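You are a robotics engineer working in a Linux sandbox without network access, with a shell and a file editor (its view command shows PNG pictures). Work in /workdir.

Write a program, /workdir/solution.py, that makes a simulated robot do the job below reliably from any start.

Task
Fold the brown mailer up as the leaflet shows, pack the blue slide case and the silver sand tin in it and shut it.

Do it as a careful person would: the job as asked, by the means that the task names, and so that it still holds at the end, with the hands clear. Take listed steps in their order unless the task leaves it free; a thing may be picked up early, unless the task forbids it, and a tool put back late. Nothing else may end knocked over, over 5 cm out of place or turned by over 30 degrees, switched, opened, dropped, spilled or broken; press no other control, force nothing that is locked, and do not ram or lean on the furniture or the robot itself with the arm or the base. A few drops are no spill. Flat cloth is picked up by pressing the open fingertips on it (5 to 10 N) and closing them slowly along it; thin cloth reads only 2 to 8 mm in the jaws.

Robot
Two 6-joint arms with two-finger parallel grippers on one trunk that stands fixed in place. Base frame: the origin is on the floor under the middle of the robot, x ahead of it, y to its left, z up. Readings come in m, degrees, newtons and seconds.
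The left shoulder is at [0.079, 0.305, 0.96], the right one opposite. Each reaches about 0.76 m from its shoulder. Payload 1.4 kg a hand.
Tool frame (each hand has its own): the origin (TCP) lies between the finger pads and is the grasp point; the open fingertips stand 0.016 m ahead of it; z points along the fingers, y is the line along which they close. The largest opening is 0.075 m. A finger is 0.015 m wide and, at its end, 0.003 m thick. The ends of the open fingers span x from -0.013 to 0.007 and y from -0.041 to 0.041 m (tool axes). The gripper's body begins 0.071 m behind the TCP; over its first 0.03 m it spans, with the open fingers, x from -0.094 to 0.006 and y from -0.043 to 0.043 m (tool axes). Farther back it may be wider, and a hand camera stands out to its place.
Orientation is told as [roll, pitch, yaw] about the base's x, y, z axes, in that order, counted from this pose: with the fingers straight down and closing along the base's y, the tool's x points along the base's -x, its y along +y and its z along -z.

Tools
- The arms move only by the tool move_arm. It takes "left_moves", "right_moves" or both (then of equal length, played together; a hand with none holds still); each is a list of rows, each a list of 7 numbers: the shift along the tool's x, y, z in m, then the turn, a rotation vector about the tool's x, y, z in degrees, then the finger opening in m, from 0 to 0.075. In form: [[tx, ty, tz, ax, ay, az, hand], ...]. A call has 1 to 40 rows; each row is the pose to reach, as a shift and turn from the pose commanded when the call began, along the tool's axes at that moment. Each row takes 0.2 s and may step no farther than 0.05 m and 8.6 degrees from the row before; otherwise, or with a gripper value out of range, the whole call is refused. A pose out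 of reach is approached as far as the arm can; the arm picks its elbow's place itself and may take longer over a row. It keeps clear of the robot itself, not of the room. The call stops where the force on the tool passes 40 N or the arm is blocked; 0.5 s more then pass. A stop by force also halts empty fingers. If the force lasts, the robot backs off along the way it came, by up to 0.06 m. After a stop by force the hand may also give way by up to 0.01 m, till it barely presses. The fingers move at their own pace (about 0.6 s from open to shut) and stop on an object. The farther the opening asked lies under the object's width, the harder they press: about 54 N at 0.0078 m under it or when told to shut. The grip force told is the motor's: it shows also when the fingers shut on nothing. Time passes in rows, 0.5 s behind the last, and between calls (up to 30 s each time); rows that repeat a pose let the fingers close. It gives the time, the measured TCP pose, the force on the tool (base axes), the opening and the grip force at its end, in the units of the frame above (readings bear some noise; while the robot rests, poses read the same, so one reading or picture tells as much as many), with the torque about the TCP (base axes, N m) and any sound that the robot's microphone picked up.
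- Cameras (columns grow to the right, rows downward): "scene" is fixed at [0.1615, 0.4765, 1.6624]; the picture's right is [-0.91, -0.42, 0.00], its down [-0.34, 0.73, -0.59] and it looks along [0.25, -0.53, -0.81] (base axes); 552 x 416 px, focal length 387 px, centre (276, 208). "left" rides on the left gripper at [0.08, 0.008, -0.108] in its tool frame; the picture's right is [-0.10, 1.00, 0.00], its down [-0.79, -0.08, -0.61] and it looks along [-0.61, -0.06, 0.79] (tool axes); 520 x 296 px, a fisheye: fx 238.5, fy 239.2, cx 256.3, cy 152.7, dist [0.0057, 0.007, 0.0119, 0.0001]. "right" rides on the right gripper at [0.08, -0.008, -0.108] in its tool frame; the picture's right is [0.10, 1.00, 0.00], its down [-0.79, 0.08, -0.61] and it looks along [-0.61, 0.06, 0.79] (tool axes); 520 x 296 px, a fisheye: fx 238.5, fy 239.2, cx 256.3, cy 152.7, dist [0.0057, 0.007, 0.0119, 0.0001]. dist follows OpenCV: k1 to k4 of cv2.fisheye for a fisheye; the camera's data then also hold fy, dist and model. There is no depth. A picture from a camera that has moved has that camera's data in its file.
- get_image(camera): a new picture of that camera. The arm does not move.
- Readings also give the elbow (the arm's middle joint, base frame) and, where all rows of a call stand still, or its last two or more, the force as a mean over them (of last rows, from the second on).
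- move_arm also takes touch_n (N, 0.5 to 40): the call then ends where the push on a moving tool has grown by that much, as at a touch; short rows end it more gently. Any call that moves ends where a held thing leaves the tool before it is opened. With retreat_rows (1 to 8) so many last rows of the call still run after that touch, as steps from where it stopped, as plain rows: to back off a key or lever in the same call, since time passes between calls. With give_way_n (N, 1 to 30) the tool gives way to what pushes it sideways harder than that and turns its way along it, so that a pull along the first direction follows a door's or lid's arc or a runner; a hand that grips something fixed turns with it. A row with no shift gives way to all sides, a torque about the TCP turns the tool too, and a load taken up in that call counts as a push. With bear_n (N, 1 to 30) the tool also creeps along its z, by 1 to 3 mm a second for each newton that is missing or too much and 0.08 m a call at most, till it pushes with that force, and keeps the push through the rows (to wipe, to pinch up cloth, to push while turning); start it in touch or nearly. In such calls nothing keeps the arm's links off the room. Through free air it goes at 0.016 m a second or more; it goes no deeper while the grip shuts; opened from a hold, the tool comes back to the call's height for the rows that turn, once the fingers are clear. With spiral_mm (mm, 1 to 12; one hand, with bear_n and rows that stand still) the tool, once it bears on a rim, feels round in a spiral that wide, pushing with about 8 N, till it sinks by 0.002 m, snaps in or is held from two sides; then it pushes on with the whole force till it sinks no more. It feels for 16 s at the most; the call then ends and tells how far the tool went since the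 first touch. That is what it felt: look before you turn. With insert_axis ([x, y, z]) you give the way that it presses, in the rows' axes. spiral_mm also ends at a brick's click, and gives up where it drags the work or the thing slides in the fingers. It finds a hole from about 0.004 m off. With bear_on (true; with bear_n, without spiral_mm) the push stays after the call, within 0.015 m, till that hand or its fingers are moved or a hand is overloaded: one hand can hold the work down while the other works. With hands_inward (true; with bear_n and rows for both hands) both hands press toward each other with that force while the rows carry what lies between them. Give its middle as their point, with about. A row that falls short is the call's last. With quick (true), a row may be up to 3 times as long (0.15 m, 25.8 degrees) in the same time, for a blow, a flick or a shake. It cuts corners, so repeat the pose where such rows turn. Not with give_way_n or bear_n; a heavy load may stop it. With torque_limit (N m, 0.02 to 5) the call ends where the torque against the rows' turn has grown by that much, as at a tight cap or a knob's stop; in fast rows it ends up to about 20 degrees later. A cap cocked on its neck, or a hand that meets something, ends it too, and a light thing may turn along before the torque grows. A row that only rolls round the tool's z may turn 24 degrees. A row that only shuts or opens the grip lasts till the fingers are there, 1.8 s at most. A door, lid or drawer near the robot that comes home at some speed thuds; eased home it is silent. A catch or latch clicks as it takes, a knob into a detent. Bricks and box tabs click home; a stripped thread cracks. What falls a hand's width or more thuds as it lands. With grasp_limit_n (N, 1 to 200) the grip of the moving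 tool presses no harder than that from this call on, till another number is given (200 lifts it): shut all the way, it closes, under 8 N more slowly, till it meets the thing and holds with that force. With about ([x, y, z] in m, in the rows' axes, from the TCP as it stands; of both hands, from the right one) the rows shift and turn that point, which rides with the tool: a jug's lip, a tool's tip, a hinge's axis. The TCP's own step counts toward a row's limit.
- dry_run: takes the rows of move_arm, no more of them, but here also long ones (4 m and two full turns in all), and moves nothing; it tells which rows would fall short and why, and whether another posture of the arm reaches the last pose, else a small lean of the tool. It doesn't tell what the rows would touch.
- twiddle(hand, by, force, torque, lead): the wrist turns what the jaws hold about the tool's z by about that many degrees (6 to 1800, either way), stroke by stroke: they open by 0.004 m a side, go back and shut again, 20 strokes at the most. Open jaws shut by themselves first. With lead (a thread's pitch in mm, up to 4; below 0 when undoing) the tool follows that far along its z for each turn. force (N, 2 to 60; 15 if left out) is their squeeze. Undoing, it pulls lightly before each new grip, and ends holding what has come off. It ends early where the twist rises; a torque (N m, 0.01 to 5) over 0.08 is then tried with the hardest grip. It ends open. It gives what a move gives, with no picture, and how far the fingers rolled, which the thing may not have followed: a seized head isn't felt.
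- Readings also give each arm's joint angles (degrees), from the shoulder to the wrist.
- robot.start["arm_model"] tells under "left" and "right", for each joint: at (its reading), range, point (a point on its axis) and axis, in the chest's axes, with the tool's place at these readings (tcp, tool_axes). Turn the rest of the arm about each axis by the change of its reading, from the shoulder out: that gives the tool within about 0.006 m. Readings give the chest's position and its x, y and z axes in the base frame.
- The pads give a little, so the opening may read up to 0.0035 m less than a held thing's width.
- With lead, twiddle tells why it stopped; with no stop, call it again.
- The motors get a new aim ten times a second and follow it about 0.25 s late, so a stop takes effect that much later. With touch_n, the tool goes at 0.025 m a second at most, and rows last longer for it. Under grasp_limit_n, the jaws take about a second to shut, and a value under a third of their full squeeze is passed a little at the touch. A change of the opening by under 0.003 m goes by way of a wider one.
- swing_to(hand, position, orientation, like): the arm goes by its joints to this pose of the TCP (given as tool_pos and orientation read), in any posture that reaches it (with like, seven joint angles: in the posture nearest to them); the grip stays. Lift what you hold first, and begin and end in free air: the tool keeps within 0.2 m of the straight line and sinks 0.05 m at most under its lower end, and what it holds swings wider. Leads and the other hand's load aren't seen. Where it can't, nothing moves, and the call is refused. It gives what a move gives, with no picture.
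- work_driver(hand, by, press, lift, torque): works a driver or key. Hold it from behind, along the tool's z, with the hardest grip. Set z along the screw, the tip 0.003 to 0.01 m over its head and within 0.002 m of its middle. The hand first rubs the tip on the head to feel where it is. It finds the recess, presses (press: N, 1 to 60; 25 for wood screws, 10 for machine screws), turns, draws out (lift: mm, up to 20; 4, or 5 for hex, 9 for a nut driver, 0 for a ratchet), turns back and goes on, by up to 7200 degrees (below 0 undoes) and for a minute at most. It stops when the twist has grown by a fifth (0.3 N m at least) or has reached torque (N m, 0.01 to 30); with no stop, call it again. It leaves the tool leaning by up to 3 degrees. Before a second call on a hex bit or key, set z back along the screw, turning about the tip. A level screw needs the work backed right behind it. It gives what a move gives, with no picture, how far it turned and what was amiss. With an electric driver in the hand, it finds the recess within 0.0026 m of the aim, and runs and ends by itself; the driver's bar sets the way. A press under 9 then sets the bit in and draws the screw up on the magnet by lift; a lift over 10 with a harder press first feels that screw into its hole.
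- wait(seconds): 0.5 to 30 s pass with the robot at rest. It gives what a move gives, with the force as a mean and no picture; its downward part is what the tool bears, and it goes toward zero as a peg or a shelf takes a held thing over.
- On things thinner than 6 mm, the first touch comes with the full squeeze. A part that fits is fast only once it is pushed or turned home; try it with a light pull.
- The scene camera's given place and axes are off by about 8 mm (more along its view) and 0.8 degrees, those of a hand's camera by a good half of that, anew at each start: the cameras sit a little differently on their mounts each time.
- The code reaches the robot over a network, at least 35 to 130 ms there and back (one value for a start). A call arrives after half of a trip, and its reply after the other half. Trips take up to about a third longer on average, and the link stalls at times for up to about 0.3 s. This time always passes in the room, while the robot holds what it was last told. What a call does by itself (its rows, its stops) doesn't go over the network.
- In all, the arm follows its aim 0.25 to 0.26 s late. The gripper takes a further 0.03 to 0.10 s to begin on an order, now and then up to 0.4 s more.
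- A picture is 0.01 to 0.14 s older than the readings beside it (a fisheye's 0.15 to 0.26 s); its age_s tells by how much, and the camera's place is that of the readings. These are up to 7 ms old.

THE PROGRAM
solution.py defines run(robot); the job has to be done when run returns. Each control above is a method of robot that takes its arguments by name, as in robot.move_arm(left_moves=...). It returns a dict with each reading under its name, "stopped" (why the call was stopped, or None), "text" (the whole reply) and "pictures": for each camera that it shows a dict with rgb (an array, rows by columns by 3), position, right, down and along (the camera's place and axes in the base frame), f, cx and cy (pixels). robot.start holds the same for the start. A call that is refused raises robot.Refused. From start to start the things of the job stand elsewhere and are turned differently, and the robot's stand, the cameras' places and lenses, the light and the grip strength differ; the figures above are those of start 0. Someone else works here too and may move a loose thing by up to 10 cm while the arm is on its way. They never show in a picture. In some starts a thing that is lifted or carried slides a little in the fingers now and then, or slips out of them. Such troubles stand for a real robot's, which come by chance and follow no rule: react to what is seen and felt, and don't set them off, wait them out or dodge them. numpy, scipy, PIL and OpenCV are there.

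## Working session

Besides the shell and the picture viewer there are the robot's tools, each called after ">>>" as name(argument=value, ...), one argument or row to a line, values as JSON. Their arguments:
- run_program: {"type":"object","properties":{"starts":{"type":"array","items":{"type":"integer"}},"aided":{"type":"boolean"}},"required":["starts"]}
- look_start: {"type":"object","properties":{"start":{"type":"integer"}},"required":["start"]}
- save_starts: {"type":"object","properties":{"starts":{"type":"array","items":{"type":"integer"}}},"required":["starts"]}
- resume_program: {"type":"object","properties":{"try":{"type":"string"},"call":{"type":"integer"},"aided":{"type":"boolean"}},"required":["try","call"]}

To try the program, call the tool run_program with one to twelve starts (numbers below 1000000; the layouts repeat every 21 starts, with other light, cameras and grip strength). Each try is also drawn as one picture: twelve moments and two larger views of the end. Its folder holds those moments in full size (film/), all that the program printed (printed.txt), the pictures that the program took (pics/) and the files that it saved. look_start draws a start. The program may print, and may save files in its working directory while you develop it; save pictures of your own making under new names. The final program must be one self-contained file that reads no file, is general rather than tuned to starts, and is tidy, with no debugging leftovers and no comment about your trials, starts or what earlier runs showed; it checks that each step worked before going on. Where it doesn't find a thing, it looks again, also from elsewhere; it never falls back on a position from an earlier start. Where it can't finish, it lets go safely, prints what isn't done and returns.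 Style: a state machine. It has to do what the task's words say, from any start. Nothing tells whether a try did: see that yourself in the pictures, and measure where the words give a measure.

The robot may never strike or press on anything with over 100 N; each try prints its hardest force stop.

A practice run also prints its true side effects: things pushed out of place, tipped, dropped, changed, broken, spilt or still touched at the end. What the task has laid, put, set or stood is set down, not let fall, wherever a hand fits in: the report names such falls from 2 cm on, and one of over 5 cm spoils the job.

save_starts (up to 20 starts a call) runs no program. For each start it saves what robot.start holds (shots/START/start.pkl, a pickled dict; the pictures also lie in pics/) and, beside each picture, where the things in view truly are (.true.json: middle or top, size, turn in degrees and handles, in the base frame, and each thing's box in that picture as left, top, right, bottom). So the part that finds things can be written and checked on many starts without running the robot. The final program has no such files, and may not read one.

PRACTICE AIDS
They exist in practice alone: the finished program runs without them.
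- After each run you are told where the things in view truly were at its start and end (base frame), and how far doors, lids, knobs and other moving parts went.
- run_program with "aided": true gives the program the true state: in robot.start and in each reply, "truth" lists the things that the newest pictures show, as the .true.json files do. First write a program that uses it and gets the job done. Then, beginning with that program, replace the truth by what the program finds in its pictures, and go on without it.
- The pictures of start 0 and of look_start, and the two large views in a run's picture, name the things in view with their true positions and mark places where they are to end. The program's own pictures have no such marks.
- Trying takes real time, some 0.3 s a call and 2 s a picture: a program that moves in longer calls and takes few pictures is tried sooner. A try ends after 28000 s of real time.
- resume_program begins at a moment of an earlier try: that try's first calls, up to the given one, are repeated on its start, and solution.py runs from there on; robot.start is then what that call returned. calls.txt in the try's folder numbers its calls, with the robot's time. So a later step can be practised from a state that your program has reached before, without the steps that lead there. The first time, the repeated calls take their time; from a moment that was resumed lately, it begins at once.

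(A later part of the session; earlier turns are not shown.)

```bash
cd /workdir; cat src/g_walls.py src/h_ears.py; cat src/b_model.py
```

```text
    # ------------------------------------------------------------ small skills
    def spot(self, name, x, y, z=CARD / 2, **angles):
        """A point of a panel, and the panel's inward normal, with some creases at other angles than the present ones."""
        R, t = fold(self.mailer.angles | angles)[name]
        return R @ [x, y, z] + t, R[:, 2]

    def flat_side(self, hand, place, azimuth, *tilts):
        """The roll with which the fingers' flat side faces an azimuth and the arm is farthest from its limits."""
        return max((90, -90), key=lambda roll: min(self.posture(hand, place, aim(azimuth, tilt, roll))[1] for tilt in tilts))

    def press(self, hand, place, R, force=16.0):
        """Hold the card down with the shut fingertips."""
        place = np.array(place, float)
        self.fly(hand, self.way(hand, place + 45 * UP, R, grip=0))
        self.see(hand)
        self.go(hand, self.way(hand, place + 8 * UP, R), step=20)
        self.go(hand, self.way(hand, place, R), self.way(hand, place, R, -force * UP), step=6)

    def lift(self, hand, height=50.0):
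        place, R = self.pose(hand)
        top = next((place + k * height * UP for k in (1, 0.7, 0.4) if self.posture(hand, place + k * height * UP, R)[1] > 0), place - 30 * R[:, 2])
        self.go(hand, self.way(hand, place + 0.1 * (top - place), R), self.way(hand, top, R), step=20)

    def touch_table(self, hand, place, R, at):
        """Lower a fingertip till the arm lags behind; returns the height at which it stands."""
        for z in np.arange(-2.0, -15, -3):
            self.go(hand, self.way(hand, place + z * UP, R, at=at), step=5)
            height = self.pose(hand, at)[0][2]
            if height - z > 1.8:
                return height
        raise Trouble('the table is not where it was seen')

    def scoop(self, hand, name, edge):
        """Give a flap that lies flat a first bend, bearing harder on its edge each time that it does not come up."""
        for push in (8.0, 9.5, 7.0, 11.0):
            if self.mailer.angles[name] < 9:
                self.flick(hand, name, edge, push)
        self.require(**{name: 9})

    def flick(self, hand, name, edge, push, upto=42):
        """A fingertip bears against a flap's cut edge and lifts it by friction."""
        _, hinge, out, _ = PANELS[name]
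        edge = np.array([*edge, 0.0])
        length, azimuth = (edge - hinge) @ out, np.degrees(np.arctan2(-out[1], -out[0]))
        roll = self.flat_side(hand, edge, azimuth, -4, -20)
        R = aim(azimuth, -4, roll)
        at = np.array([0.0, -2 * np.sign(out @ R[:, 1]), 16.0])
        self.fly(hand, self.way(hand, edge + 10 * out + 40 * UP, R, grip=0, at=at))
        self.see(hand)
        self.go(hand, self.way(hand, edge + 8 * out + 5 * UP, R, at=at), step=20)
        self.say('low %s' % self.reading[hand + '_force'], hand, at=at)
        edge[2] = self.touch_table(hand, edge + 8 * out, R, at)
        self.say('table %s %s' % (self.reading[hand + '_force'], self.reading[hand + '_moment']), hand, at=at)
        self.go(hand, *[self.way(hand, edge + gap * out, R, -force * out - 1.5 * UP, at=at) for gap, force in ((8, 0), (0, 1), (0, push))], step=4)
        for _ in range(2):
            slip = (self.pose(hand, at)[0] - edge) @ out
            self.say('edge %.1f %s %s' % (slip, self.reading[hand + '_force'], self.reading[hand + '_moment']), hand, at=at)
            if slip < -12:
                return self.lift(hand)
            edge += out * slip
            self.go(hand, self.way(hand, edge, R, -push * out - 1.5 * UP, at=at), step=4)
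        ways = []
        for angle in range(3, upto + 1, 3):
            turn = rotv(np.cross(out, UP), angle)
            R = aim(azimuth, -np.clip(angle - 3, 4, 20), roll)
            ways.append(self.way(hand, edge + length * (turn @ out - out), R, turn @ (min(1.2, angle / 12) * UP - push * out), at=at))
        self.go(hand, *ways, step=6)
        self.say('arc', hand, at=at)
        place = self.pose(hand, at)[0]
        self.go(hand, self.way(hand, place + 3 * turn @ out, R, at=at), self.way(hand, place + 25 * out + 10 * UP, R, at=at), step=10)
        self.unsure(2, 1, **{name: (0.5 * upto - 5, 8)})
        self.see(hand)

    def against(self, hand, name, x, y, angle, R):
        """The command that bears against the front or back wall's outer face and holds it at an angle."""
        place, normal = self.spot(name, x, y, -2.0, **{name: angle})
        return self.way(hand, place, R, normal * (50 + 0.9 * angle + 11 * max(angle - 137, 0)) / (abs(y) - 54) - UP * np.clip(angle - 110, 0, 20) / 20)

    # ------------------------------------------------------------ front and back wall
    def sideways(self):
        """The hands at the front wall and at the lid, and the mailer's x toward the robot, while the lid points to one side."""
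        return ('right', 'left', -1) if self.mailer.axes[1, 1] > 0 else ('left', 'right', 1)

    def scoop_tuck(self):
        first, second, near = self.sideways()
        self.guesses = [{'tuck': 0}, {'tuck': 16}]
        self.press(first, (20 * near, 145, 4), aim(90, 50, -90 * near))
        self.scoop(second, 'tuck', (20 * near, 279.5))
        self.lift(first)

    def raise_walls(self):
        """Bend the front and the back wall well past upright, so that they spring back to about upright."""
        self.guesses = [{'front': front, 'back': back} for front, back in ((0, 0), (16, 0), (55, 0), (85, 0), (85, 25), (85, 55), (85, 80))]
        self.raise_front()
        self.raise_back()
        self.guesses = []

    def raise_front(self):
        first, second, near = self.sideways()
        x = 32 * near
        self.fly(first, self.way(first, (x, -150, 70), aim(90, 20, -90 * near)))
        self.press(second, (x, 25, 4), aim(-90, 50, 90 * near))
        self.scoop(first, 'front', (x, -117.3))
        R = aim(90, 52, -90 * near)
        self.fly(first, self.way(first, (x, -135, 20), R))
        self.go(first, self.way(first, (x, -126, 4), R), self.way(first, (x, -108, 4), R), step=10)
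        self.go(first, *[self.against(first, 'front', x, -102, a, aim(90, np.interp(a, [30, 90], [52, 58]), -90 * near)) for a in range(10, 131, 10)], step=12)
        self.go(first, *[self.against(first, 'front', x, -102, a, aim(90, 58, -90 * near)) for a in (140, 148, 156)], step=4)
        self.say('bend', first)
        self.unsure(2, 1, front=(150, 4), **{'front_ear' + k: (-30, 10) for k in '+-'})
        self.lift(second)
        self.say('left', first)
        self.see(second)

    def raise_back(self):
        first, second, near = self.sideways()
        x = 15 * near

        def axes(tilt):
            return aim(-90 - near * np.interp(tilt, [52, 70], [0, 10]), tilt, 90 * near)

        def polar(angle, radius, tilt, push=0.0):
            along = rotv([1, 0, 0], angle) @ [0, 1, 0]
            return self.way(second, [x, 54.1, 1.5] + radius * along, axes(tilt), push * np.cross([1, 0, 0], along))

        self.fly(second, self.way(second, (x, 300, 25), axes(52)))
        self.see(second)
        self.go(second, *[self.way(second, (x, y, z), axes(tilt)) for y, z, tilt in ((290, 7, 54), (260, 8, 56), (230, 17, 66), (197, 29, 75))], step=10)
        self.say('under', second, first)
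        for part in (((20, 143, 76), (30, 143, 76), (40, 142, 74)), ((55, 141, 70), (70, 141, 66)), ((85, 140, 66), (95, 139, 66), (106, 139, 66))):
            self.go(second, *[polar(*p, 1.0) for p in part], step=15)
            self.say('lift', second, first)
        self.go(second, *[polar(*p) for p in ((90, 140, 66), (75, 141, 66), (60, 142, 70), (42, 142, 74), (40, 52, 74))], step=15)
        self.say('back', second, first)
        for part in (((50, 48, 72), (65, 48, 70)), ((80, 48, 66), (95, 48, 60), (110, 48, 60)), ((120, 48, 60),)):
            self.go(second, *[self.against(second, 'back', x, 54 + r, a, axes(tilt)) for a, r, tilt in part], step=15)
            self.say('bend', second, first)
        RA, R = self.pose(first)[1], axes(60)

        def both(*pairs):
            self.move({first: [self.against(first, 'front', 32 * near, -102, a, RA) for a, _ in pairs],
                       second: [self.against(second, 'back', x, 102, a, R) for _, a in pairs]}, step=5)

        both((148, 124), (140, 130), (134, 136), (132, 142))
        self.wait(12)
        self.say('held', second, first)
        both((128, 130), (118, 118), (104, 104))
        self.move({first: [self.way(first, (32 * near, -90, 50), RA)], second: [self.way(second, (x, 90, 50), R)]}, step=8)
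        self.unsure(4, 2, front=(88, 4), back=(80, 4), lid=(0, 3), tuck=(15, 6), **{'front_ear' + k: (-15, 8) for k in '+-'})
        self.move({first: [self.way(first, (32 * near, -170, 80), RA)], second: [self.way(second, (x, 190, 80), R)]}, hold=1)
        self.see(first)
        self.see(second)

    # ------------------------------------------------------------ ears
    def pinch(self, hand, wall, place, R, lead, opening=50):
        """Grip the front or back wall, coming in by `lead`, and so stand it upright."""
        place, lead = np.array(place, float), np.array(lead, float)

        def aside():
            return np.array([0, np.sign(place[1]) * 60 / np.tan(np.radians(self.mailer.angles[wall])), 0])

        self.fly(hand, self.way(hand, place + aside() + lead, R, grip=OPEN))
        self.see(hand)
        self.go(hand, self.way(hand, place + aside() + 0.7 * lead, R, grip=opening), self.way(hand, place + aside(), R), step=15)
        self.go(hand, *[self.way(hand, place + k * aside(), R, grip=w) for k, w in ((0.7, 45), (0.3, 25), (0, 12), (0, 0))], hold=3, loose=True)
        self.say('pinched', hand)
        if not 0.8 < self.opening(hand) < 5:
            raise Trouble(f'the {wall} wall is not between the fingers')
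        place[2] = self.pose(hand)[0][2]
        self.unsure(2.5, 1, **{wall: (90, 2)})
        self.holds[hand] = place, R, lead
        return place

    def let_go(self, hand, lead, opening=30):
        place, R = self.pose(hand)
        self.go(hand, self.way(hand, place, R), self.way(hand, place, R, grip=opening), hold=2, loose=True)
        self.go(hand, self.way(hand, place + lead, R), step=20)

    def carry(self, hand, place, R):
        """Slide the mailer by its gripped front wall toward its work place, lid at the far side, as far as the wrist turns."""
        start, ways = self.mailer, []
        change = np.array([max(400, self.table[0, 0] + 72) - start.x, -start.y, wrap(-90 - start.yaw)])
        for k in np.linspace(0, 1, int(np.abs(change * [1, 1, 3]).max() / 12) + 2):
            last, self.mailer = self.mailer, Mailer(*self.belief.mean[PLACE] + k * change, start.angles)
            if k and self.posture(hand, place, R)[1] < 3:
                self.mailer = last
                break
            ways.append(self.way(hand, place + UP, R))
        self.go(hand, *ways, hold=1)
        self.belief.mean[PLACE] = self.mailer.x, self.mailer.y, self.mailer.yaw
        self.unsure(4, 2)

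    def turn_box(self):
        """Grip the front wall from above and turn the mailer so that this wall faces the robot."""
        hand, other, near = self.sideways()
        self.rest(other)
        R = aim(90 - 90 * near, 0, 0)
        self.carry(hand, self.pinch(hand, 'front', (30 * near, -54.1, 39), R, 65 * UP), R)
        self.say('turned', hand)
        self.let_go(hand, 50 * UP, OPEN)
        self.unsure(4, 1, front=(87, 3), back=(self.mailer.angles['back'] - 2, 5))
        self.see(hand)
        self.rest(hand)

    def hold_front(self, side):
        """The hand of the other side grips the front wall, draws the mailer to its place and presses it down."""
        hand, R = HANDS[side < 0], aim(90 - 90 * side, 32, 180)
        place = self.pinch(hand, 'front', (-38 * side, -54.1, 39), R, 65 * UP)
        self.carry(hand, place, R)
        self.go(hand, self.way(hand, place, R, -6 * UP), step=5)
        self.say('hold', hand)

    def hold_back(self, side):
        """The same hand changes over to the back wall, which it reaches along the ear that is not folded yet."""
        hand, R = HANDS[side < 0], aim(90 - 90 * side, 54, 0)
        self.let_go(hand, 60 * UP)
        self.unsure(2, 1, front=(87, 3))
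        place = self.pinch(hand, 'back', (-72 * side, 54.1, 41), R, (-85 * side, 0, 10), OPEN)
        self.go(hand, self.way(hand, place, R, -6 * UP), step=5)
        self.say('hold', hand)

    def bear(self, hand, point, normal, R, force, grip=None):
        """The command with which the shut fingertips bear on a surface point, pushing along its normal."""
        x, y, _ = normal @ R
        return self.way(hand, point - normal * (5.5 * abs(x) + 2.8 * abs(y)), R, force, grip)

    def fold_ear(self, side, wall, upto=154):
        hand, name, R = HANDS[side > 0], wall + '_ear' + '-+'[side > 0], aim(90 + 90 * side, 39, 14 * side)
        x, y = side * 124, {'front': -71, 'back': 71}[wall]

        def at(angle, push=1.0):
            point, normal = self.spot(name, x, y, 0, **{name: angle})
            return self.bear(hand, point, normal, R, push * (17 + 0.3 * angle) / 39 * normal, 0)

        first = self.mailer.angles[name] - 20
        start = self.spot(name, x, y, -3, **{name: first})[0]
        self.fly(hand, self.way(hand, start + [35 * side, 0, 12], R, grip=0))
        self.see(hand)
        self.go(hand, self.way(hand, start, R), *[at(a) for a in np.arange(first + 20, upto, 10)], at(upto), step=8, hold=8)
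        self.say('swept', hand)
        self.go(hand, *[at(a) for a in (135, 120, 105, 90)], self.way(hand, (135 * side, y * 0.25, 20), R), step=10, hold=1)
        self.unsure(1.5, 1, **{name: (82, 8), wall: (self.mailer.angles[wall] - 2, 4)})
        self.see(hand)

    # ------------------------------------------------------------ side walls
    def build_side(self, side):
        """Fold both ears of a side in, and roll the side wall over them till its tabs click."""
        holder, k = HANDS[side < 0], '-+'[side > 0]
        chain = [name + k for name in ('outer', 'top', 'inner')]
        self.guesses = [dict(zip(chain, angles)) for angles in ((0, 0, 0), (35, 5, 5), (50, 45, 10), (51, 50, 62), (89, 75, 104))]
        if self.mailer.angles[chain[0]] > 78:
            self.pinch_side(side)
            self.seat(side)
        else:
            self.hold_front(side)
            for wall, upto in itertools.product(('back', 'front'), (154, 160, 164)):
                if self.mailer.angles[chain[0]] < 20 and self.mailer.angles[wall + '_ear' + k] < 74:
                    self.fold_ear(side, wall, upto)
            self.require(**{'back_ear' + k: 68, 'front_ear' + k: 68})
            if not self.locked:
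                self.hold_back(side)
            self.fold_side(side)
            self.seat(side)
            self.let_go(holder, self.holds[holder][2], 50)
        self.guesses = []
        for hand in HANDS:
            self.rest(hand)

    def fold_side(self, side):
        holder, hand, k = HANDS[side < 0], HANDS[side > 0], '-+'[side > 0]
        held, held_axes, _ = self.holds[holder]

        def tipped(angle, press):
            turn, pivot = rotv([0, -side, 0], angle), np.array([-88.3 * side, 0, 0])
            return self.way(holder, pivot + turn @ (held - pivot), turn @ held_axes, -press * UP)

        def tips(upper, tilt, opening):
            """The command that has the upper fingertip at a place (outward, up) of the side wall's section."""
            x, z = np.array(upper) + opening / 2 * np.array([np.cos(np.radians(tilt)), -np.sin(np.radians(tilt))])
            return self.way(hand, np.array([side * x, -6, z]), aim(90 + 90 * side, tilt, 90 * side) @ rotv([0, 1, 0], -np.interp(tilt, [30, 60], [30, 22])), grip=opening)

        def arc(angle, radius):
            return 88.3 + radius * np.cos(np.radians(angle)), 1.5 + radius * np.sin(np.radians(angle))

        self.clicks, raised = 0, self.mailer.angles['outer' + k]
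        if self.mailer.angles['top' + k] > 25:
            self.fly(hand, tips((125, 125), 55, 70))
            self.see(hand)
            self.go(hand, tips((112, 108), 55, 70), tips((75, 108), 55, 70), step=8)
        else:
            self.fly(hand, tips((250, 20), 54, 0))
            self.see(hand)
            self.go(holder, tipped(0, 2), tipped(7 * (raised < 8), 2), step=2, turn=1, hold=1)
            self.say('tipped', holder)
            self.go(hand, tips((235, 11), 54, 0), tips((203, 11), 54, 0), step=10)
            self.go(holder, tipped(0, 2), tipped(0, 7), step=2, turn=1)
            self.say('under', hand, holder)
            rise = ((15, 115, 60, 0), (30, 116, 66, 0), (45, 116, 68, 0), (60, 116, 68, 0), (72, 116, 66, 30), (85, 116, 64, 70))
            self.go(hand, *[tips(arc(angle, radius), tilt, opening) for angle, radius, tilt, opening in rise], step=12)
            self.say('up', hand, holder)
            self.go(hand, tips((78, 117), 66, 70), step=6, turn=4)
        over = (((56, 109), 60, 70), ((39, 92), 42, 70), ((30, 68), 29, 70), ((35, 39), 12, 57), ((46, 25), 3, 45), ((56, 17), 0, 35), ((62, 13), 0, 29))
        self.go(hand, *[tips(*stop) for stop in over], step=6, turn=4, loose=True)
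        self.say('over', hand)
        self.go(hand, tips((76, 13), 0, 15), tips((85, 13), 0, 0), hold=4, loose=True)
        self.say('pinch', hand, holder)

    def pinch_side(self, side):
        """Grip a side wall again that stands but has not locked."""
        hand, R = HANDS[side > 0], aim(90 + 90 * side, 0, 90 * side) @ rotv([0, 1, 0], -30)
        self.fly(hand, self.way(hand, (80 * side, -25, 90), R, grip=OPEN))
        self.see(hand)
        self.go(hand, *[self.way(hand, (x * side, -6, z), R, grip=opening) for x, z, opening in ((80, 60, 45), (76, 15, 45), (85, 15, 0))], step=6, hold=4, loose=True)

    def seat(self, side):
        """Rock the fingers round the gripped side wall, so that they hold it only lightly and its tabs sink; then press it home."""
        hand, k = HANDS[side > 0], '-+'[side > 0]
        place, R = self.pose(hand)
        if not 6.5 < self.opening(hand) < 12:
            raise Trouble('a side wall is not between the fingers')

        def rocked(lean, z, force=0):
            return self.way(hand, np.array([place[0] + 0.45 * lean * side, place[1], z]), rotv([0, -side, 0], lean) @ R, -force * UP, 13)

        for _ in range(3):
            self.go(hand, rocked(9, 22), rocked(9, 22), *[rocked(lean, 4 + 2 * lean, lean - 3) for lean in np.arange(8.5, 3.4, -0.5)], turn=3, loose=True)
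            self.say('slid', hand)
            if self.clicks >= 2:
                break
            self.go(hand, rocked(4, 22), step=5, loose=True)
        self.let_go(hand, (0, -25, 75), 34)
        self.say('free', hand)
        self.unsure(2, 1, **{name + k: (90, 4) for name in ('outer', 'top', 'inner', 'front_ear', 'back_ear')})
        if self.clicks < 2:
            self.recognise([self.picture(hand)], self.guesses[-2:])
            self.require(**{'outer' + k: 78})
        self.go(hand, self.way(hand, (81.5 * side, 0, 84), R, grip=0), self.way(hand, (81.5 * side, 0, 72), R), step=10)
        for force in (8, 13):
            self.go(hand, self.way(hand, (81.5 * side, 0, 68), R, -force * UP), step=5, hold=1)
            self.say('press', hand)
            if self.clicks >= 2:
                break
        self.lift(hand)
        if self.clicks < 2:
            raise Trouble('the tabs of a side wall do not click into their slots')
        self.locked.add(side)
        self.guesses = []
        self.unsure(1, 0.5, **{name + k: (90, 2) for name in ('outer', 'top', 'inner')})
        self.see(hand)

# ---------------------------------------------------------------- the mailer
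# Box frame, mm: origin under the middle of the base, x along its long side, y toward the lid, z up.
CARD = 3.0


def flip(points, sx=1, sy=1):
    return [(sx * x, sy * y) for x, y in points]


def symmetric(half):
    return half + flip(half, -1)[::-1]


def make_panels():
    """name -> (parent, point on the crease, direction away from the crease, outline), all as laid flat."""
    notch = [(10.5 * np.sin(a), -117.3 + 10.5 * np.cos(a)) for a in np.radians([22, 56, 90])]
    corner = [(51.5 + 22 * np.cos(a), 257.5 + 22 * np.sin(a)) for a in np.radians([0, 30, 60, 90])]
    ear = [(85, 57.5), (131, 57.5), (135.5, 62), (135.5, 99.5), (110, 114), (85, 115)]
    wing = [(77, 119.5), (84, 120), (95, 124), (105, 130.5), (120, 148), (131.5, 163), (131.5, 195), (79, 215), (77, 215)]
    inner = [(158, 52), (219.5, 48.5), (219.5, 38), (222.5, 37), (222.5, 20), (219.5, 19)]
    panels = {
        'base': (None, (0, 0), (0, 0), symmetric([(88.3, -54.1), (88.3, 54.1)])),
        'front': ('base', (0, -54.1), (0, -1), symmetric(notch + [(85, -117.3), (85, -54.1)])),
        'back': ('base', (0, 54.1), (0, 1), symmetric([(85, 54.1), (85, 117)])),
        'lid': ('back', (0, 117), (0, 1), symmetric([(77, 117), (77, 215), (78.5, 215.5), (78.5, 221.7)])),
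        'tuck': ('lid', (0, 221.7), (0, 1), symmetric([(73.5, 221.7)] + corner)),
    }
    for s, k in ((1, '+'), (-1, '-')):
        panels['wing' + k] = ('lid', (77 * s, 0), (s, 0), flip(wing, s))
        panels['front_ear' + k] = ('front', (85 * s, 0), (s, 0), flip(ear, s, -1))
        panels['back_ear' + k] = ('back', (85 * s, 0), (s, 0), flip(ear, s))
        panels['outer' + k] = ('base', (88.3 * s, 0), (s, 0), flip([(88.3, -55.5), (151.4, -55.5), (151.4, 55.5), (88.3, 55.5)], s))
        panels['top' + k] = ('outer' + k, (151.4 * s, 0), (s, 0), flip([(151.4, -52), (158, -52), (158, 52), (151.4, 52)], s))
        panels['inner' + k] = ('top' + k, (158 * s, 0), (s, 0), flip(inner + flip(inner, 1, -1)[::-1], s))
    return {n: (parent, np.array([*at, CARD / 2]), np.array([*out, 0.0]), np.array(outline, float))
            for n, (parent, at, out, outline) in panels.items()}


PANELS = make_panels()
CREASES = [n for n in PANELS if n != 'base']


def fold(angles):
    """name -> (R, t) that takes a panel's flat coordinates to the box frame."""
    poses = {'base': (np.eye(3), np.zeros(3))}
    for name in CREASES:
        parent, at, out, _ = PANELS[name]
        R = rotv([out[1], -out[0], 0], angles.get(name, 0.0))
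        Rp, tp = poses[parent]
        poses[name] = (Rp @ R, Rp @ (at - R @ at) + tp)
    return poses


def on_panel(angles, name, x, y, z=CARD / 2):
    R, t = fold(angles)[name]
    return R @ [x, y, z] + t
```

```bash
cd /workdir; grep -h -i -E "reach|TROUBLE" runs/059_start5/log.txt | cut -c1-520 | head -12; echo; grep -h -E "reach" runs/059_start*/log.txt | cut -c1-330 | sort | uniq | head -20; cat mk; cat dev/dbg.py 2>/dev/null | head -120; ls dev
```

```text
   SOUND 68 ['left hand out of reach, approached as far as the arm can: row 24 (row 24: the arm would meet the other arm; short by 0.022 m and 1']
68 TROUBLE the robot stopped: left hand out of reach, approached as far as the arm can | box err 6 -1 -0.2 
lay_out: the robot stopped: left hand out of reach, approached as far as the arm can
   SOUND 70 ['left hand out of reach, approached as far as the arm can: row 1 (row 1: the arm would meet the other arm; short by 0.01 m and 0.0 ']
   SOUND 71 ['left hand out of reach, approached as far as the arm can: row 1 (row 1: the arm would meet the other arm; short by 0.012 m and 0.0']
   SOUND 236 ['left hand out of reach, approached as far as the arm can: row 3 (row 3: the arm would meet the other arm; short by 0.004 m and 3.0']
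236 TROUBLE the robot stopped: left hand out of reach, approached as far as the arm can | box err -2 7 0.8 top-=71 i-=108
build_side: the robot stopped: left hand out of reach, approached as far as the arm can
   SOUND 238 ['left hand out of reach, approached as far as the arm can: row 1 (row 1: the arm would meet the other arm; short by 0.01 m and 0.0 ']
   SOUND 239 ['left hand out of reach, approached as far as the arm can: row 1 (row 1: the arm would meet the other arm; short by 0.011 m and 0.0']
   SOUND 241 ['right hand out of reach, approached as far as the arm can: row 4 (row 4: the arm would meet the other arm; short by 0.004 m and 0.']
   SOUND 273 ["right hand out of reach, approached as far as the arm can: row 2 (row 2: the arm would meet the robot's body; short by 0.008 m and"]

   SOUND 100 ['right hand out of reach, approached as far as the arm can: row 6 (row 6: the arm would meet the other arm; short by 0.004 m and 0.', 'the right forearm leant on something, up to 5 N']
   SOUND 101 ['right hand out of reach, approached as far as the arm can: row 8 (row 8: the arm would meet the other arm; short by 0.006 m and 0.', 'the right forearm leant on something, up to 7 N']
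   SOUND 108 ['right hand out of reach, approached as far as the arm can: row 2 (row 2: the arm would meet the other arm; short by 0.005 m and 0.']
   SOUND 109 ['left hand out of reach, approached as far as the arm can: row 3 (row 3: joint 4 at its end (1 is at the shoulder); short by 0.013 ']
   SOUND 111 ['left hand out of reach, approached as far as the arm can: row 1 (row 1: joint 4 at its end (1 is at the shoulder); short by 0.006 ']
   SOUND 112 ['left hand out of reach, approached as far as the arm can: row 1 (row 1: joint 4 at its end (1 is at the shoulder); short by 0.008 ']
   SOUND 113 ['right hand out of reach, approached as far as the arm can: row 9 (row 9: the arm would meet the other arm; short by 0.005 m and 0.', 'the right forearm leant on something, up to 11 N', 'stopped in row 10 (right hand): the arm was blocked; the commanded pose is now the measured one']
   SOUND 114 ['right hand out of reach, approached as far as the arm can: row 13 (row 13: the arm would meet the other arm; short by 0.045 m and ']
   SOUND 114 ['right hand out of reach, approached as far as the arm can: row 9 (row 9: the arm would meet the other arm; short by 0.024 m and 2.']
   SOUND 116 ['left hand out of reach, approached as far as the arm can: row 5 (row 5: joint 4 at its end (1 is at the shoulder); short by 0.007 ']
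   SOUND 117 ['left hand out of reach, approached as far as the arm can: row 7 (row 7: joint 4 at its end (1 is at the shoulder); short by 0.008 ']
   SOUND 127 ['right hand out of reach, approached as far as the arm can: row 1 (row 1: the arm would meet the other arm; short by 0.013 m and 0.']
   SOUND 129 ['left hand out of reach, approached as far as the arm can: row 2 (row 2: the arm would meet the other arm; short by 0.009 m and 0.0']
   SOUND 130 ['left hand out of reach, approached as far as the arm can: row 2 (row 2: the arm would meet the other arm; short by 0.015 m and 0.0']
   SOUND 130 ['right hand out of reach, approached as far as the arm can: row 11 (row 11: the arm would meet the other arm; short by 0.011 m and ']
   SOUND 132 ['left hand out of reach, approached as far as the arm can: row 4 (row 4: the arm would meet the other arm; short by 0.005 m and 0.0']
   SOUND 132 ['right hand out of reach, approached as far as the arm can: row 5 (row 5: the arm would meet the other arm; short by 0.013 m and 0.']
   SOUND 132 ['right hand out of reach, approached as far as the arm can: row 8 (row 8: the arm would meet the other arm; short by 0.003 m and 0.']
   SOUND 133 ['left hand out of reach, approached as far as the arm can: row 6 (row 6: the arm would meet the other arm; short by 0.01 m and 0.0 ']
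   SOUND 133 ['right hand out of reach, approached as far as the arm can: row 6 (row 6: the arm would meet the other arm; short by 0.006 m and 0.']
#!/usr/bin/env python3
"""mk 'step step ...' [checkpoint-file] [extra.py]"""
import sys, glob, base64, zlib, pickle
src = ''.join(open(f).read() for f in sorted(glob.glob('/workdir/src/[a-y]_*.py')))
src += open('/workdir/dev/harness.py').read()
ck = ''
for a in sys.argv[2:]:
    if a.endswith('.py'): src += open(a).read()
    else:
        run, name = a.split('/'); f = glob.glob('/workdir/runs/%s*/ck_%s.pkl' % (run, name))[0]
        ck = base64.b64encode(zlib.compress(open(f, 'rb').read())).decode(); print(f, 'call', pickle.load(open(f, 'rb'))[2])
steps = ', '.join(s[1:] if s[0] == '@' else repr(s) for s in sys.argv[1].split())
open('/workdir/solution.py', 'w').write(src + '\nCHECKPOINT = %r\ndef run(robot):\n    dev_run(robot, [%s])\n' % (ck, steps))
compile(open('/workdir/solution.py').read(), 's', 'exec')
aid.py
avg.npy
cam.py
clear.py
dryall.py
e1.py
e2.py
e3.py
e4.py
e5.py
e6.py
e7.py
e8.py
ed.py
err.pkl
harness.py
job0.py
kin.py
layouts.pkl
lib0.py
model.py
o.py
off.py
sheet.py
src_057
src_059
steps
t_err.py
t_finger.py
tin.py
vis.py
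voff.py
x1.py
x2.py
x3.py
x4.py
```

```bash
cd /workdir; for s in 0 9 2 6 11 14; do echo == $s; grep -n -E -A2 "^ *[0-9]+ .*(close|seen| in |pressed|end lean)" runs/059_start$s/log.txt | tail -n +1 | cut -c1-260 | head -0; done; tail -42 runs/059_start0/log.txt | cut -c1-300
```

```text
== 0
== 9
== 2
== 6
== 11
== 14
290 sweep R[104.9  21.4 127.5] F[-3.5  0.5 -2.8] w0.2 L[-46.6  53.5 146.7] F[ 0.4  0.8 -0.2] w2.2 | box err -0 15 0.2 w+=53
291 sweep R[ 58.7  16.7 129.4] F[-3.8  2.9 -3.3] w0.2 L[-46.8  52.4 146.7] F[ 0.9 -0.8 -0.6] w2.2 | box err -0 15 0.2 w+=124
292 sweep R[ 40.4  35.2 130.6] F[-3.3  4.3 -4. ] w0.2 L[-47.1  51.9 146.5] F[ 0.4 -1.9 -0.6] w2.2 | box err -0 15 0.2 w+=163
293 swept R[ 37.7  41.4 131.2] F[-3.   4.8 -4. ] w0.2 L[-47.6  51.8 146.1] F[ 0.2 -2.2 -0.6] w2.2 | box err -0 15 -0.8 w+=172
299 look right 0.48 box err -1 12 0.0 back=84(+6~0) lid=1(-4~1) tuck=10(+2~5) w+=94(-2~4)
300 look left 0.56 box err -0 11 -0.1 back=84(+6~0) lid=1(-5~1)
CHECKPOINT 300fold_wing_-1 call 300 t=663 cpu=29 wall=965
302 look right 0.47 box err -0 11 0.0 lid=1(-5~1)
304 look left 0.68 box err -0 11 0.1 lid=1(-5~1)
306 pinched R[ 47.9  62.9 148.6] F[-0.5 -0.1 -1. ] w2.1 | box err 1 12 0.1 tuck=3
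308 sweep L[-103.7   25.1  127.1] F[-0.9 -2.1  1.9] w0.0 R[ 46.9  61.4 149. ] F[-1.4  0.3 -2.3] w2.1 | box err -0 13 -0.9 w-=55
309 sweep L[-60.   22.2 129. ] F[ 0.2 -1.1  1.9] w0.0 R[ 46.2  60.8 148.7] F[-1.8 -1.1 -1.6] w2.1 | box err -0 13 -0.9 w-=121
310 sweep L[-42.4  40.8 127.1] F[-0.6 -1.1  2.8] w0.0 R[ 47.4  59.8 148.2] F[-1.3 -1.8 -1.6] w2.1 | box err -0 14 0.1 w-=159
311 swept L[-40.   46.5 128.7] F[ 1.   1.6 -0.3] w0.0 R[ 47.2  59.4 148. ] F[-1.  -1.9 -1.4] w2.1 | box err -0 14 0.1 w-=168
317 look left 0.59 box err 2 13 -0.3 back=84(+5~0) lid=0(-4~1) tuck=10(+3~4) w-=92(-1~4)
318 look right 0.58 box err 1 11 0.3 back=84(+5~0) lid=0(-5~1)
CHECKPOINT 318bend_tuck call 318 t=692 cpu=31 wall=1011
320 look left 0.61 box err 0 11 0.4 back=84(+5~0) lid=0(-5~1)
323 holding L[-87.5 -24.8  63. ] F[ -3.2  -0.3 -11.2] w0.0 | box err 0 11 0.4 
325 look right 0.60 box err 0 11 0.3 back=84(+5~0) lid=0(-5~1)
327 pinched R[ 42.8  64.5 191.9] F[ 0.2 -0.3  0.4] w1.9 | box err 0 11 0.3 
328 bent R[ 43.7  60.1 172. ] F[-1.9  3.7 -0.8] w1.9 | box err 0 10 0.3 lid=-7 tuck=86
332 look right 0.72 box err 1 9 -0.3 back=83(+5~0) lid=1(-7~1) tuck=44(+2~1)
CHECKPOINT 335close call 335 t=734 cpu=31 wall=1067
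337 look left 0.57 box err 2 9 -0.2 back=83(+5~0) lid=1(-7~1)
340 holding L[-88.3 -26.1  61.9] F[ -2.2  -0.  -15.1] w0.1 | box err 2 9 -0.2 
342 look right 0.95 box err 2 9 -0.3 back=83(+5~0) lid=1(-7~1)
344 close R[-40.3 -12.9 124.4] F[-0.   1.4 -2.7] w54.0 L[-80.  -27.2  68.9] F[ -2.7  -1.4 -14.6] w0.1 | box err 2 9 -0.3 back=88 lid=40 tuck=84
345 look left 0.49 box err 2 9 -0.3 
345 seen [40. 82.] needed 106 told [40. 82.] | box err 2 9 -0.3 
346 close R[-40.1 -14.2 115.2] F[-0.7  2.7 -4.4] w46.1 L[-80.1 -27.3  68.9] F[ -2.7  -1.8 -14.7] w0.1 | box err 2 9 -0.3 lid=46 tuck=102
347 look left 0.50 box err 2 9 -0.3 lid=46(+5~6) tuck=102(-4~7)
347 seen [48. 98.] needed 106 told [48. 98.] | box err 2 9 -0.3 
348 close R[-40.3 -11.9 113.1] F[-0.7  2.8 -3.4] w42.7 L[-80.1 -27.3  68.9] F[ -2.7  -1.9 -14.7] w0.1 | box err 1 9 -0.3 tuck=112
349 look left 0.55 box err 1 9 -0.3 lid=46(+5~6) tuck=112(-6~7)
349 seen [ 48. 106.] needed 106 told [ 48. 106.] | box err 1 9 -0.3 
350 in R[-40.1 -20.8  93.4] F[-2.3  5.3 -6.2] w42.2 L[-79.9 -27.4  68.9] F[ -3.1  -2.3 -14.5] w0.1 | box err 1 8 -0.3 lid=61 tuck=116
351 pressed R[-43.3 -32.1  75.5] F[-0.1 -1.6 -2.5] w62.2 L[-81.2 -26.5  68.1] F[ -1.6  -0.2 -15. ] w0.1 | box err 1 8 -0.3 lid=88 tuck=90
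361 end lean 87 {'back': 89, 'lid': 88, 'tuck': 87} | box err 1 8 -0.3 
CHECKPOINT 361done call 361 t=807 cpu=40 wall=1171
The mailer is folded up, packed and shut.
CHECKPOINT work call 363 t=813 cpu=40 wall=1175
```

```bash
cd /workdir; cat dev/harness.py; for s in 9 2 6 11 14; do echo == $s; grep -E "^[0-9]+ (close|in|pressed|end lean|holding)" runs/059_start$s/log.txt | sed -n '2,8p' | cut -c1-220; done; cat dev/dryall.py
```

```text
# ======================= dev harness
import time, pickle, base64, zlib, traceback
np.set_printoptions(precision=1, suppress=True, linewidth=170)
TN = {'front wall': 'front', 'back wall': 'back', 'lid': 'lid', 'tuck flap': 'tuck'}
for _k, _s in (('left', '-'), ('right', '+')):
    TN.update({_k + ' lid wing': 'wing' + _s, _k + ' front ear': 'front_ear' + _s, _k + ' back ear': 'back_ear' + _s, _k + ' outer wall': 'outer' + _s, _k + ' wall top': 'top' + _s, _k + ' inner wall': 'inner' + _s})
import builtins
LOG = open('log.txt', 'w')
def print(*a, **k): builtins.print(*a, **k, file=LOG, flush=True)
T0 = time.time(); LIMIT = 1050
class Spy:
    def __init__(s, robot, n=0):
        s._r, s.n, s.start, s.Refused, s.ang, s.fresh, s.box, s.T = robot, n, robot.start, robot.Refused, {}, {}, None, {}
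        s.note(robot.start)
    def note(s, r):
        T = {t['name']: t for t in r.get('truth', [])}
        if not T: return
        s.T.update(T)
        s.fresh = {v: T['brown mailer ' + k]['now'] for k, v in TN.items() if 'brown mailer ' + k in T}; s.ang.update(s.fresh)
        if 'brown mailer' in T: m = T['brown mailer']; s.box = np.array([m['centre'][0] * 1000, m['centre'][1] * 1000, m['yaw'], m['tilt'], m['centre'][2] * 1000 - 741])
    def __getattr__(s, name):
        def call(**kw):
            r = getattr(s._r, name)(**kw); s.n += 1; s.note(r)
            if r.get('time', 0) > LIMIT: raise TimeoutError('dev limit')
            snd = [l[:130] for l in r.get('text', '').split('\n') if l and 'stops so far' not in l and not re.match(r"(time|(left|right)_(tool_pos|orientation|force|moment|grip_width|grasp_force|joint angles|elbow|mean force)|\w+ joints allow a turn about the tool's z of|chest \w+):", l)] if name != 'get_image' else []
            if snd: print('   SOUND', s.n, snd)
            return r
        return call
def short(n): return n.replace('front_ear', 'fe').replace('back_ear', 'be').replace('outer', 'o').replace('inner', 'i').replace('wing', 'w')
class Dev(Job):
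    gauge = np.zeros(3); quiet = False
    def boxerr(s):
        b = s.robot.box
        if b is None: return ''
        d = s.belief.mean[:3] - b[:3] - s.gauge; d[2] = wrap(d[2]); d[:2] = d[:2] @ s.mailer.axes[:2, :2]
        return 'box err %.0f %.0f %.1f' % tuple(d) + (' TILT %d z%.0f' % (b[3], b[4]) if b[3] else '')
    def news(s, k, v):
        new = abs(s.told.get(k, 0) - v) > 1.5
        if new: s.told[k] = v
        return new
    told = {}
    def say(s, tag, *hs, at=TIP):
        if s.quiet: return
        print('%d %s' % (s.robot.n, tag), *['%s%s F%s w%.1f' % (h[0].upper(), s.pose(h, at)[0], s.force(h, at), s.opening(h)) for h in hs], '|', s.boxerr(), ' '.join('%s=%.0f' % (short(k), v) for k, v in s.robot.fresh.items() if s.news(k, v)))
    def picture(s, camera):
        v = Job.picture(s, camera); s.shots.append(dict(n=s.robot.n, cam=camera, prior=copy.deepcopy(s.belief.__dict__), ang=dict(s.robot.ang), fresh=dict(s.robot.fresh), box=s.robot.box, view={k: getattr(v, k) for k in ('p', 'pivot', 'hand', 'joints', 'tone')})); return v
    def look(s, camera, *a, **k):
        q = Job.look(s, camera, *a, **k); s.shots[-1]['post'] = copy.deepcopy(s.belief.__dict__)
        if not s.quiet: print('%d look %s %.2f' % (s.robot.n, camera, q), s.boxerr(), ' '.join('%s=%.0f(%+.0f~%.0f)' % (short(k), v, s.mailer.angles[k] - v, s.belief.cov[CREASE[k], CREASE[k]] ** 0.5) for k, v in s.robot.fresh.items() if s.news(k, v) or (abs(s.mailer.angles[k] - v) > 4 and k[:3] not in ('top', 'inn'))))
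        return q
    def save(s, name):
        d = {k: v for k, v in s.__dict__.items() if k not in ('robot', 'shots', 'belief', 'mailer', 'reading', 'view')}
        d['reading'] = {k: v for k, v in s.reading.items() if k not in ('pictures', 'truth')}
        pickle.dump((d, s.belief.__dict__, s.robot.n, s.robot.ang), open('ck_%s.pkl' % name, 'wb')); print('CHECKPOINT', name, 'call', s.robot.n, 't=%.0f cpu=%.0f wall=%.0f' % (s.reading['time'], time.process_time(), time.time() - T0))
def dev_run(robot, steps):
    spy = Spy(robot); j = Dev(spy); j.shots = []
    if CHECKPOINT:
        d, b, spy.n, ang = pickle.loads(zlib.decompress(base64.b64decode(CHECKPOINT))); j.__dict__.update(d); j.belief.__dict__.update(b); j.mailer = j.belief.mailer(); spy.ang = ang | spy.ang; j.told.update(spy.ang)
    try:
        for st in steps:
            name = st if isinstance(st, str) else st.__name__
            j.quiet = name.startswith('-'); name = name.lstrip('-')
            if isinstance(st, str):
                f, *args = name.split(':'); getattr(j, f)(*[eval(a) for a in args]); name = name.replace(':', '').replace("'", '')
            else: st(j)
            if name == 'survey' and spy.box is not None:
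                j.gauge = j.belief.mean[:3] - spy.box[:3]; j.gauge[2] = wrap(j.gauge[2]); print('gauge', j.gauge, 'box', j.belief.mean[:3])
            j.save(name)
        builtins.print('END', spy.n, j.shut, {k: v for k, v in j.tries.items() if v > 1})
    except Exception as e:
        print('call', spy.n, traceback.format_exc()[-900:]); builtins.print('FAIL', name, spy.n, repr(e)[:200])
    pickle.dump(j.shots, open('shots.pkl', 'wb'))
== 9
63 pressed L[ 16.1 122.6   3.1] F[-0.   0.1 -7.1] w0.0 R[-15.5 -63.3   2.8] F[-0.2 -0.1 -6.9] w0.1 | box err -8 3 0.4 
100 pressed L[ 15.6 101.7   2.8] F[-0.1 -0.2 -6.8] w0.2 R[-13.1 -89.3   3.2] F[-0.   0.2 -7.3] w0.1 | box err -8 2 0.2 
112 pressed L[  5.6 103.2   3. ] F[-0.3 -0.2 -7.2] w0.2 R[ -3.4 -90.6   2.8] F[ 0.1  0.1 -6.6] w0.1 | box err -9 1 0.2 
123 pressed L[  4.3 103.2   2.7] F[ 0.1 -0.2 -6.7] w0.2 R[ -2.  -91.3   3.2] F[ 0.2  0.4 -6.9] w0.1 | box err -8 0 -0.1 
294 inside 0.54 [23.9  2.8  0. ] | box err -2 -6 0.1 
312 inside 0.67 [-34.1   2.9   0. ] | box err -1 -5 0.2 
355 holding L[-90.9 -22.6  62.8] F[  2.4   0.6 -13.8] w0.1 | box err -0 -5 1.4 
== 2
60 pressed L[-16.5 -65.7   4. ] F[ 0.3 -0.  -8.2] w0.0 R[ 17.1 122.5   2.2] F[ 0.  -0.  -6.3] w0.1 | box err -4 1 -0.4 
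72 pressed L[ -7.5 -65.2   2.8] F[-0.1  0.1 -6.8] w0.0 R[  8.8 124.1   2. ] F[ 0.1  0.1 -6.2] w0.1 | box err -5 1 -0.5 
84 pressed L[ -7.7 -64.6   3.2] F[-0.2  0.1 -7.1] w0.0 R[  6.9 124.9   2.1] F[-0.1  0.1 -6.1] w0.1 | box err -5 -0 0.1 
96 pressed L[ -6.4 -64.7   3. ] F[-0.1  0.1 -7. ] w0.0 R[  7.4 123.8   2.5] F[ 0.3  0.2 -6.8] w0.1 | box err -5 -1 0.1 
108 pressed L[ -2.6 -65.7   3.2] F[-0.   0.1 -7.2] w0.0 R[  3.3 124.7   2.3] F[-0.2 -0.1 -6.2] w0.1 | box err -5 0 -0.7 
119 pressed L[ -2.2 -65.4   3.2] F[ 0.1 -0.  -7.2] w0.0 R[  3.7 125.7   2.1] F[ 0.2 -0.1 -6.3] w0.1 | box err -5 -1 -0.7 
130 pressed L[ -2.  -66.2   3.2] F[-0.1  0.2 -7.2] w0.0 R[  1.3 123.6   2.1] F[ 0.   0.1 -6.1] w0.1 | box err -5 -1 -0.3 
== 6
44 pressed L[  3.2 -65.    3.3] F[ 0.1  0.2 -7.3] w0.0 R[ -4.1 125.2   2.2] F[-0.1 -0.1 -6. ] w0.0 | box err 8 2 -0.1 
55 pressed L[  3.7 -64.6   3.5] F[ 0.1  0.  -7.6] w0.0 R[ -1.8 126.1   1.7] F[ 0.1  0.  -5.9] w0.0 | box err 8 3 -0.6 
66 pressed L[  3.2 -65.3   3.4] F[ 0.2  0.2 -7.5] w0.0 R[ -2.1 127.3   1.4] F[ 0.3  0.1 -5.9] w0.0 | box err 9 2 -1.0 
77 pressed L[  3.9 -65.2   3.2] F[ 0.1  0.  -7.4] w0.0 R[ -4.  126.2   2.3] F[ 0.  -0.1 -6.2] w0.0 | box err 8 2 -0.9 
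88 pressed L[  2.7 -65.    3.1] F[ 0.1  0.1 -7.2] w0.0 R[ -1.4 126.1   1.6] F[ 0.2  0.2 -6.1] w0.0 | box err 8 2 -1.0 
99 pressed L[  1.8 -65.8   3.3] F[ 0.3 -0.  -7.5] w0.0 R[ -3.  124.8   1.9] F[ 0.1  0.1 -6. ] w0.0 | box err 10 2 -0.8 
110 pressed L[  1.6 -64.7   3.4] F[-0.1  0.2 -7.2] w0.0 R[ -3.1 126.1   2.3] F[ 0.1 -0.1 -6.4] w0.0 | box err 9 2 -0.5 
== 11
60 pressed L[  9.  125.2   2.3] F[-0.   0.  -6.5] w0.0 R[-10.4 -65.7   1.3] F[ 0.   0.2 -5.3] w0.1 | box err -5 -6 0.0 
72 pressed L[  3.4 124.9   2.5] F[ 0.1  0.1 -6.6] w0.0 R[ -3.9 -64.4   1.7] F[-0.  -0.  -5.6] w0.1 | box err -4 -7 -0.5 
83 pressed L[  3.5 125.9   1.9] F[ 0.1  0.1 -6. ] w0.0 R[ -3.4 -64.2   2. ] F[ 0.  -0.1 -5.9] w0.1 | box err -4 -7 -0.2 
250 inside 0.55 [23.9  4.8  0. ] | box err 7 -2 -0.9 
266 inside 0.68 [-28.2   7.2   0. ] | box err 7 -3 -0.6 
308 holding L[-89.  -24.4  62.1] F[ -0.7   0.1 -11.7] w0.2 | box err 8 -2 0.4 
325 holding L[-89.6 -25.7  60.6] F[ -1.2   0.1 -15.1] w0.3 | box err 8 -3 -0.5 
== 14
77 pressed L[-12.7 126.4   1.6] F[ 0.  -0.1 -5.7] w0.0 R[ 19.2 -63.9   1.6] F[-0.1  0.2 -5.4] w0.0 | box err -6 2 0.0 
89 pressed L[ -3.6 124.7   1.9] F[-0.2 -0.1 -6.1] w0.0 R[  5.2 -66.4   1.5] F[-0.   0.  -5.5] w0.0 | box err -5 3 0.2 
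100 pressed L[ -2.2 125.3   2.3] F[-0.1 -0.1 -6.4] w0.0 R[  2.8 -67.2   1.3] F[-0.1  0.1 -5.4] w0.0 | box err -5 3 0.0 
111 pressed L[ -2.6 125.3   2.2] F[ 0.1 -0.2 -6.1] w0.0 R[  2.7 -66.1   1.3] F[-0.   0.  -5.3] w0.0 | box err -5 2 0.1 
122 pressed L[ -1.5 125.3   2.2] F[-0.1 -0.2 -6.2] w0.0 R[  3.5 -66.8   1.4] F[-0.   0.1 -5.3] w0.0 | box err -5 2 0.3 
133 pressed L[ -1.6 125.1   2.2] F[-0.1 -0.1 -6.3] w0.0 R[  3.1 -67.5   1.3] F[ 0.   0.2 -5.2] w0.0 | box err -5 2 0.4 
161 pressed L[ -1.8 132.4   1.9] F[ 0.1  0.  -5.9] w0.0 R[  3.1 -58.4   1. ] F[-0.1  0.1 -5. ] w0.0 | box err -7 -3 -0.6 
exec(open('/workdir/dev/o.py').read())
L=pickle.load(open('/workdir/dev/layouts.pkl','rb'))
class D2(Dry):
    width=2.; log=None
    def spy(s,*a,**k): return True
    def overlook(s,h):
        Dry.overlook(s,h); s.view=View(s.robot.start['pictures']['scene'])
    def opening(s,h): return max(s.command[h][2],s.width) if hasattr(s,'command') else OPEN
    def take(s,name,tilts):
        s.width=SIZE[name][1]; r=Dry.take(s,name,tilts)
        if r is None: s.width=2.
        s.log.append('%s%s'%(name[0],'-' if r is None else '(%s,%d,%d)'%(r[0][0],*r[1:]))); return r
    def bring(s,*a): Dry.bring(s,*a); s.width=2.
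    def seat(s,side): s.width=8.; Dry.seat(s,side); s.width=2.
    def recognise(s,*a): return 1.
    def force(s,*a,**k): return np.array([0,0,-7.])
    def find_inside(s,n,first='right'): s.overlook(first); s.rest(first); s.packed[n]=24; s.others.pop(n,None); return True
    def say(s,t,*a,**k):
        if t.startswith('spots'): s.log.append(re.sub("'left': |'right': |spots| ",'',t))
    def move(s,ways,*a,**k):
        Dry.move(s,ways,*a,**k); d=cdist(*[s.limbs(h,inverse(h,*s.command[h][:2])[0]) for h in HANDS]).min()-2*LIMB
        if d<s.arms[0]: s.arms=(round(d),)
    arms=(999,)
    def draw_near(s,n): s.log.append('draw'); Dry.draw_near(s,n)
STEPS='lay_out lay_out lay_out scoop_tuck raise_walls turn_box build_side:1 build_side:-1 pack:TIN pack:CASE fold_wing:1 fold_wing:-1 bend_tuck close'
def one(k,seed,steps=STEPS):
    l=L[k]; j=D2(*l['brown mailer'],seed); j.table=l['table']; j.others['leaflet']=l['leaflet']; j.foot=l['leaflet'][:,0].min(); j.log=[]
    for n in SIZE: j.lay(n,l[n])
    out=[]; j.laid_out()
    for st in steps.split():
        f,*a=st.split(':'); j.worst=(99,); j.arms=(999,); j.tries[(f,*map(eval,a))]+=1
        try:
            if f=='unhold': j.lift('left'); j.rest('right'); j.rest('left')
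            else: getattr(j,f)(*map(eval,a))
            if j.worst[0]<1: out.append('%s %s'%(st,j.worst))
            if j.arms[0]<45: out.append('%s arms %s'%(st,j.arms[0]))
        except Trouble as e: out.append('%s FAIL %s'%(st,e)); break
    print(k,seed,j.path[-1] if j.path is not None else '',*j.log,'|',*out,flush=True); return j
if __name__=='__main__':
    for k in eval(sys.argv[1]):
        for seed in eval(sys.argv[2]): one(k,seed*100+k if seed else 0,*sys.argv[3:])
```

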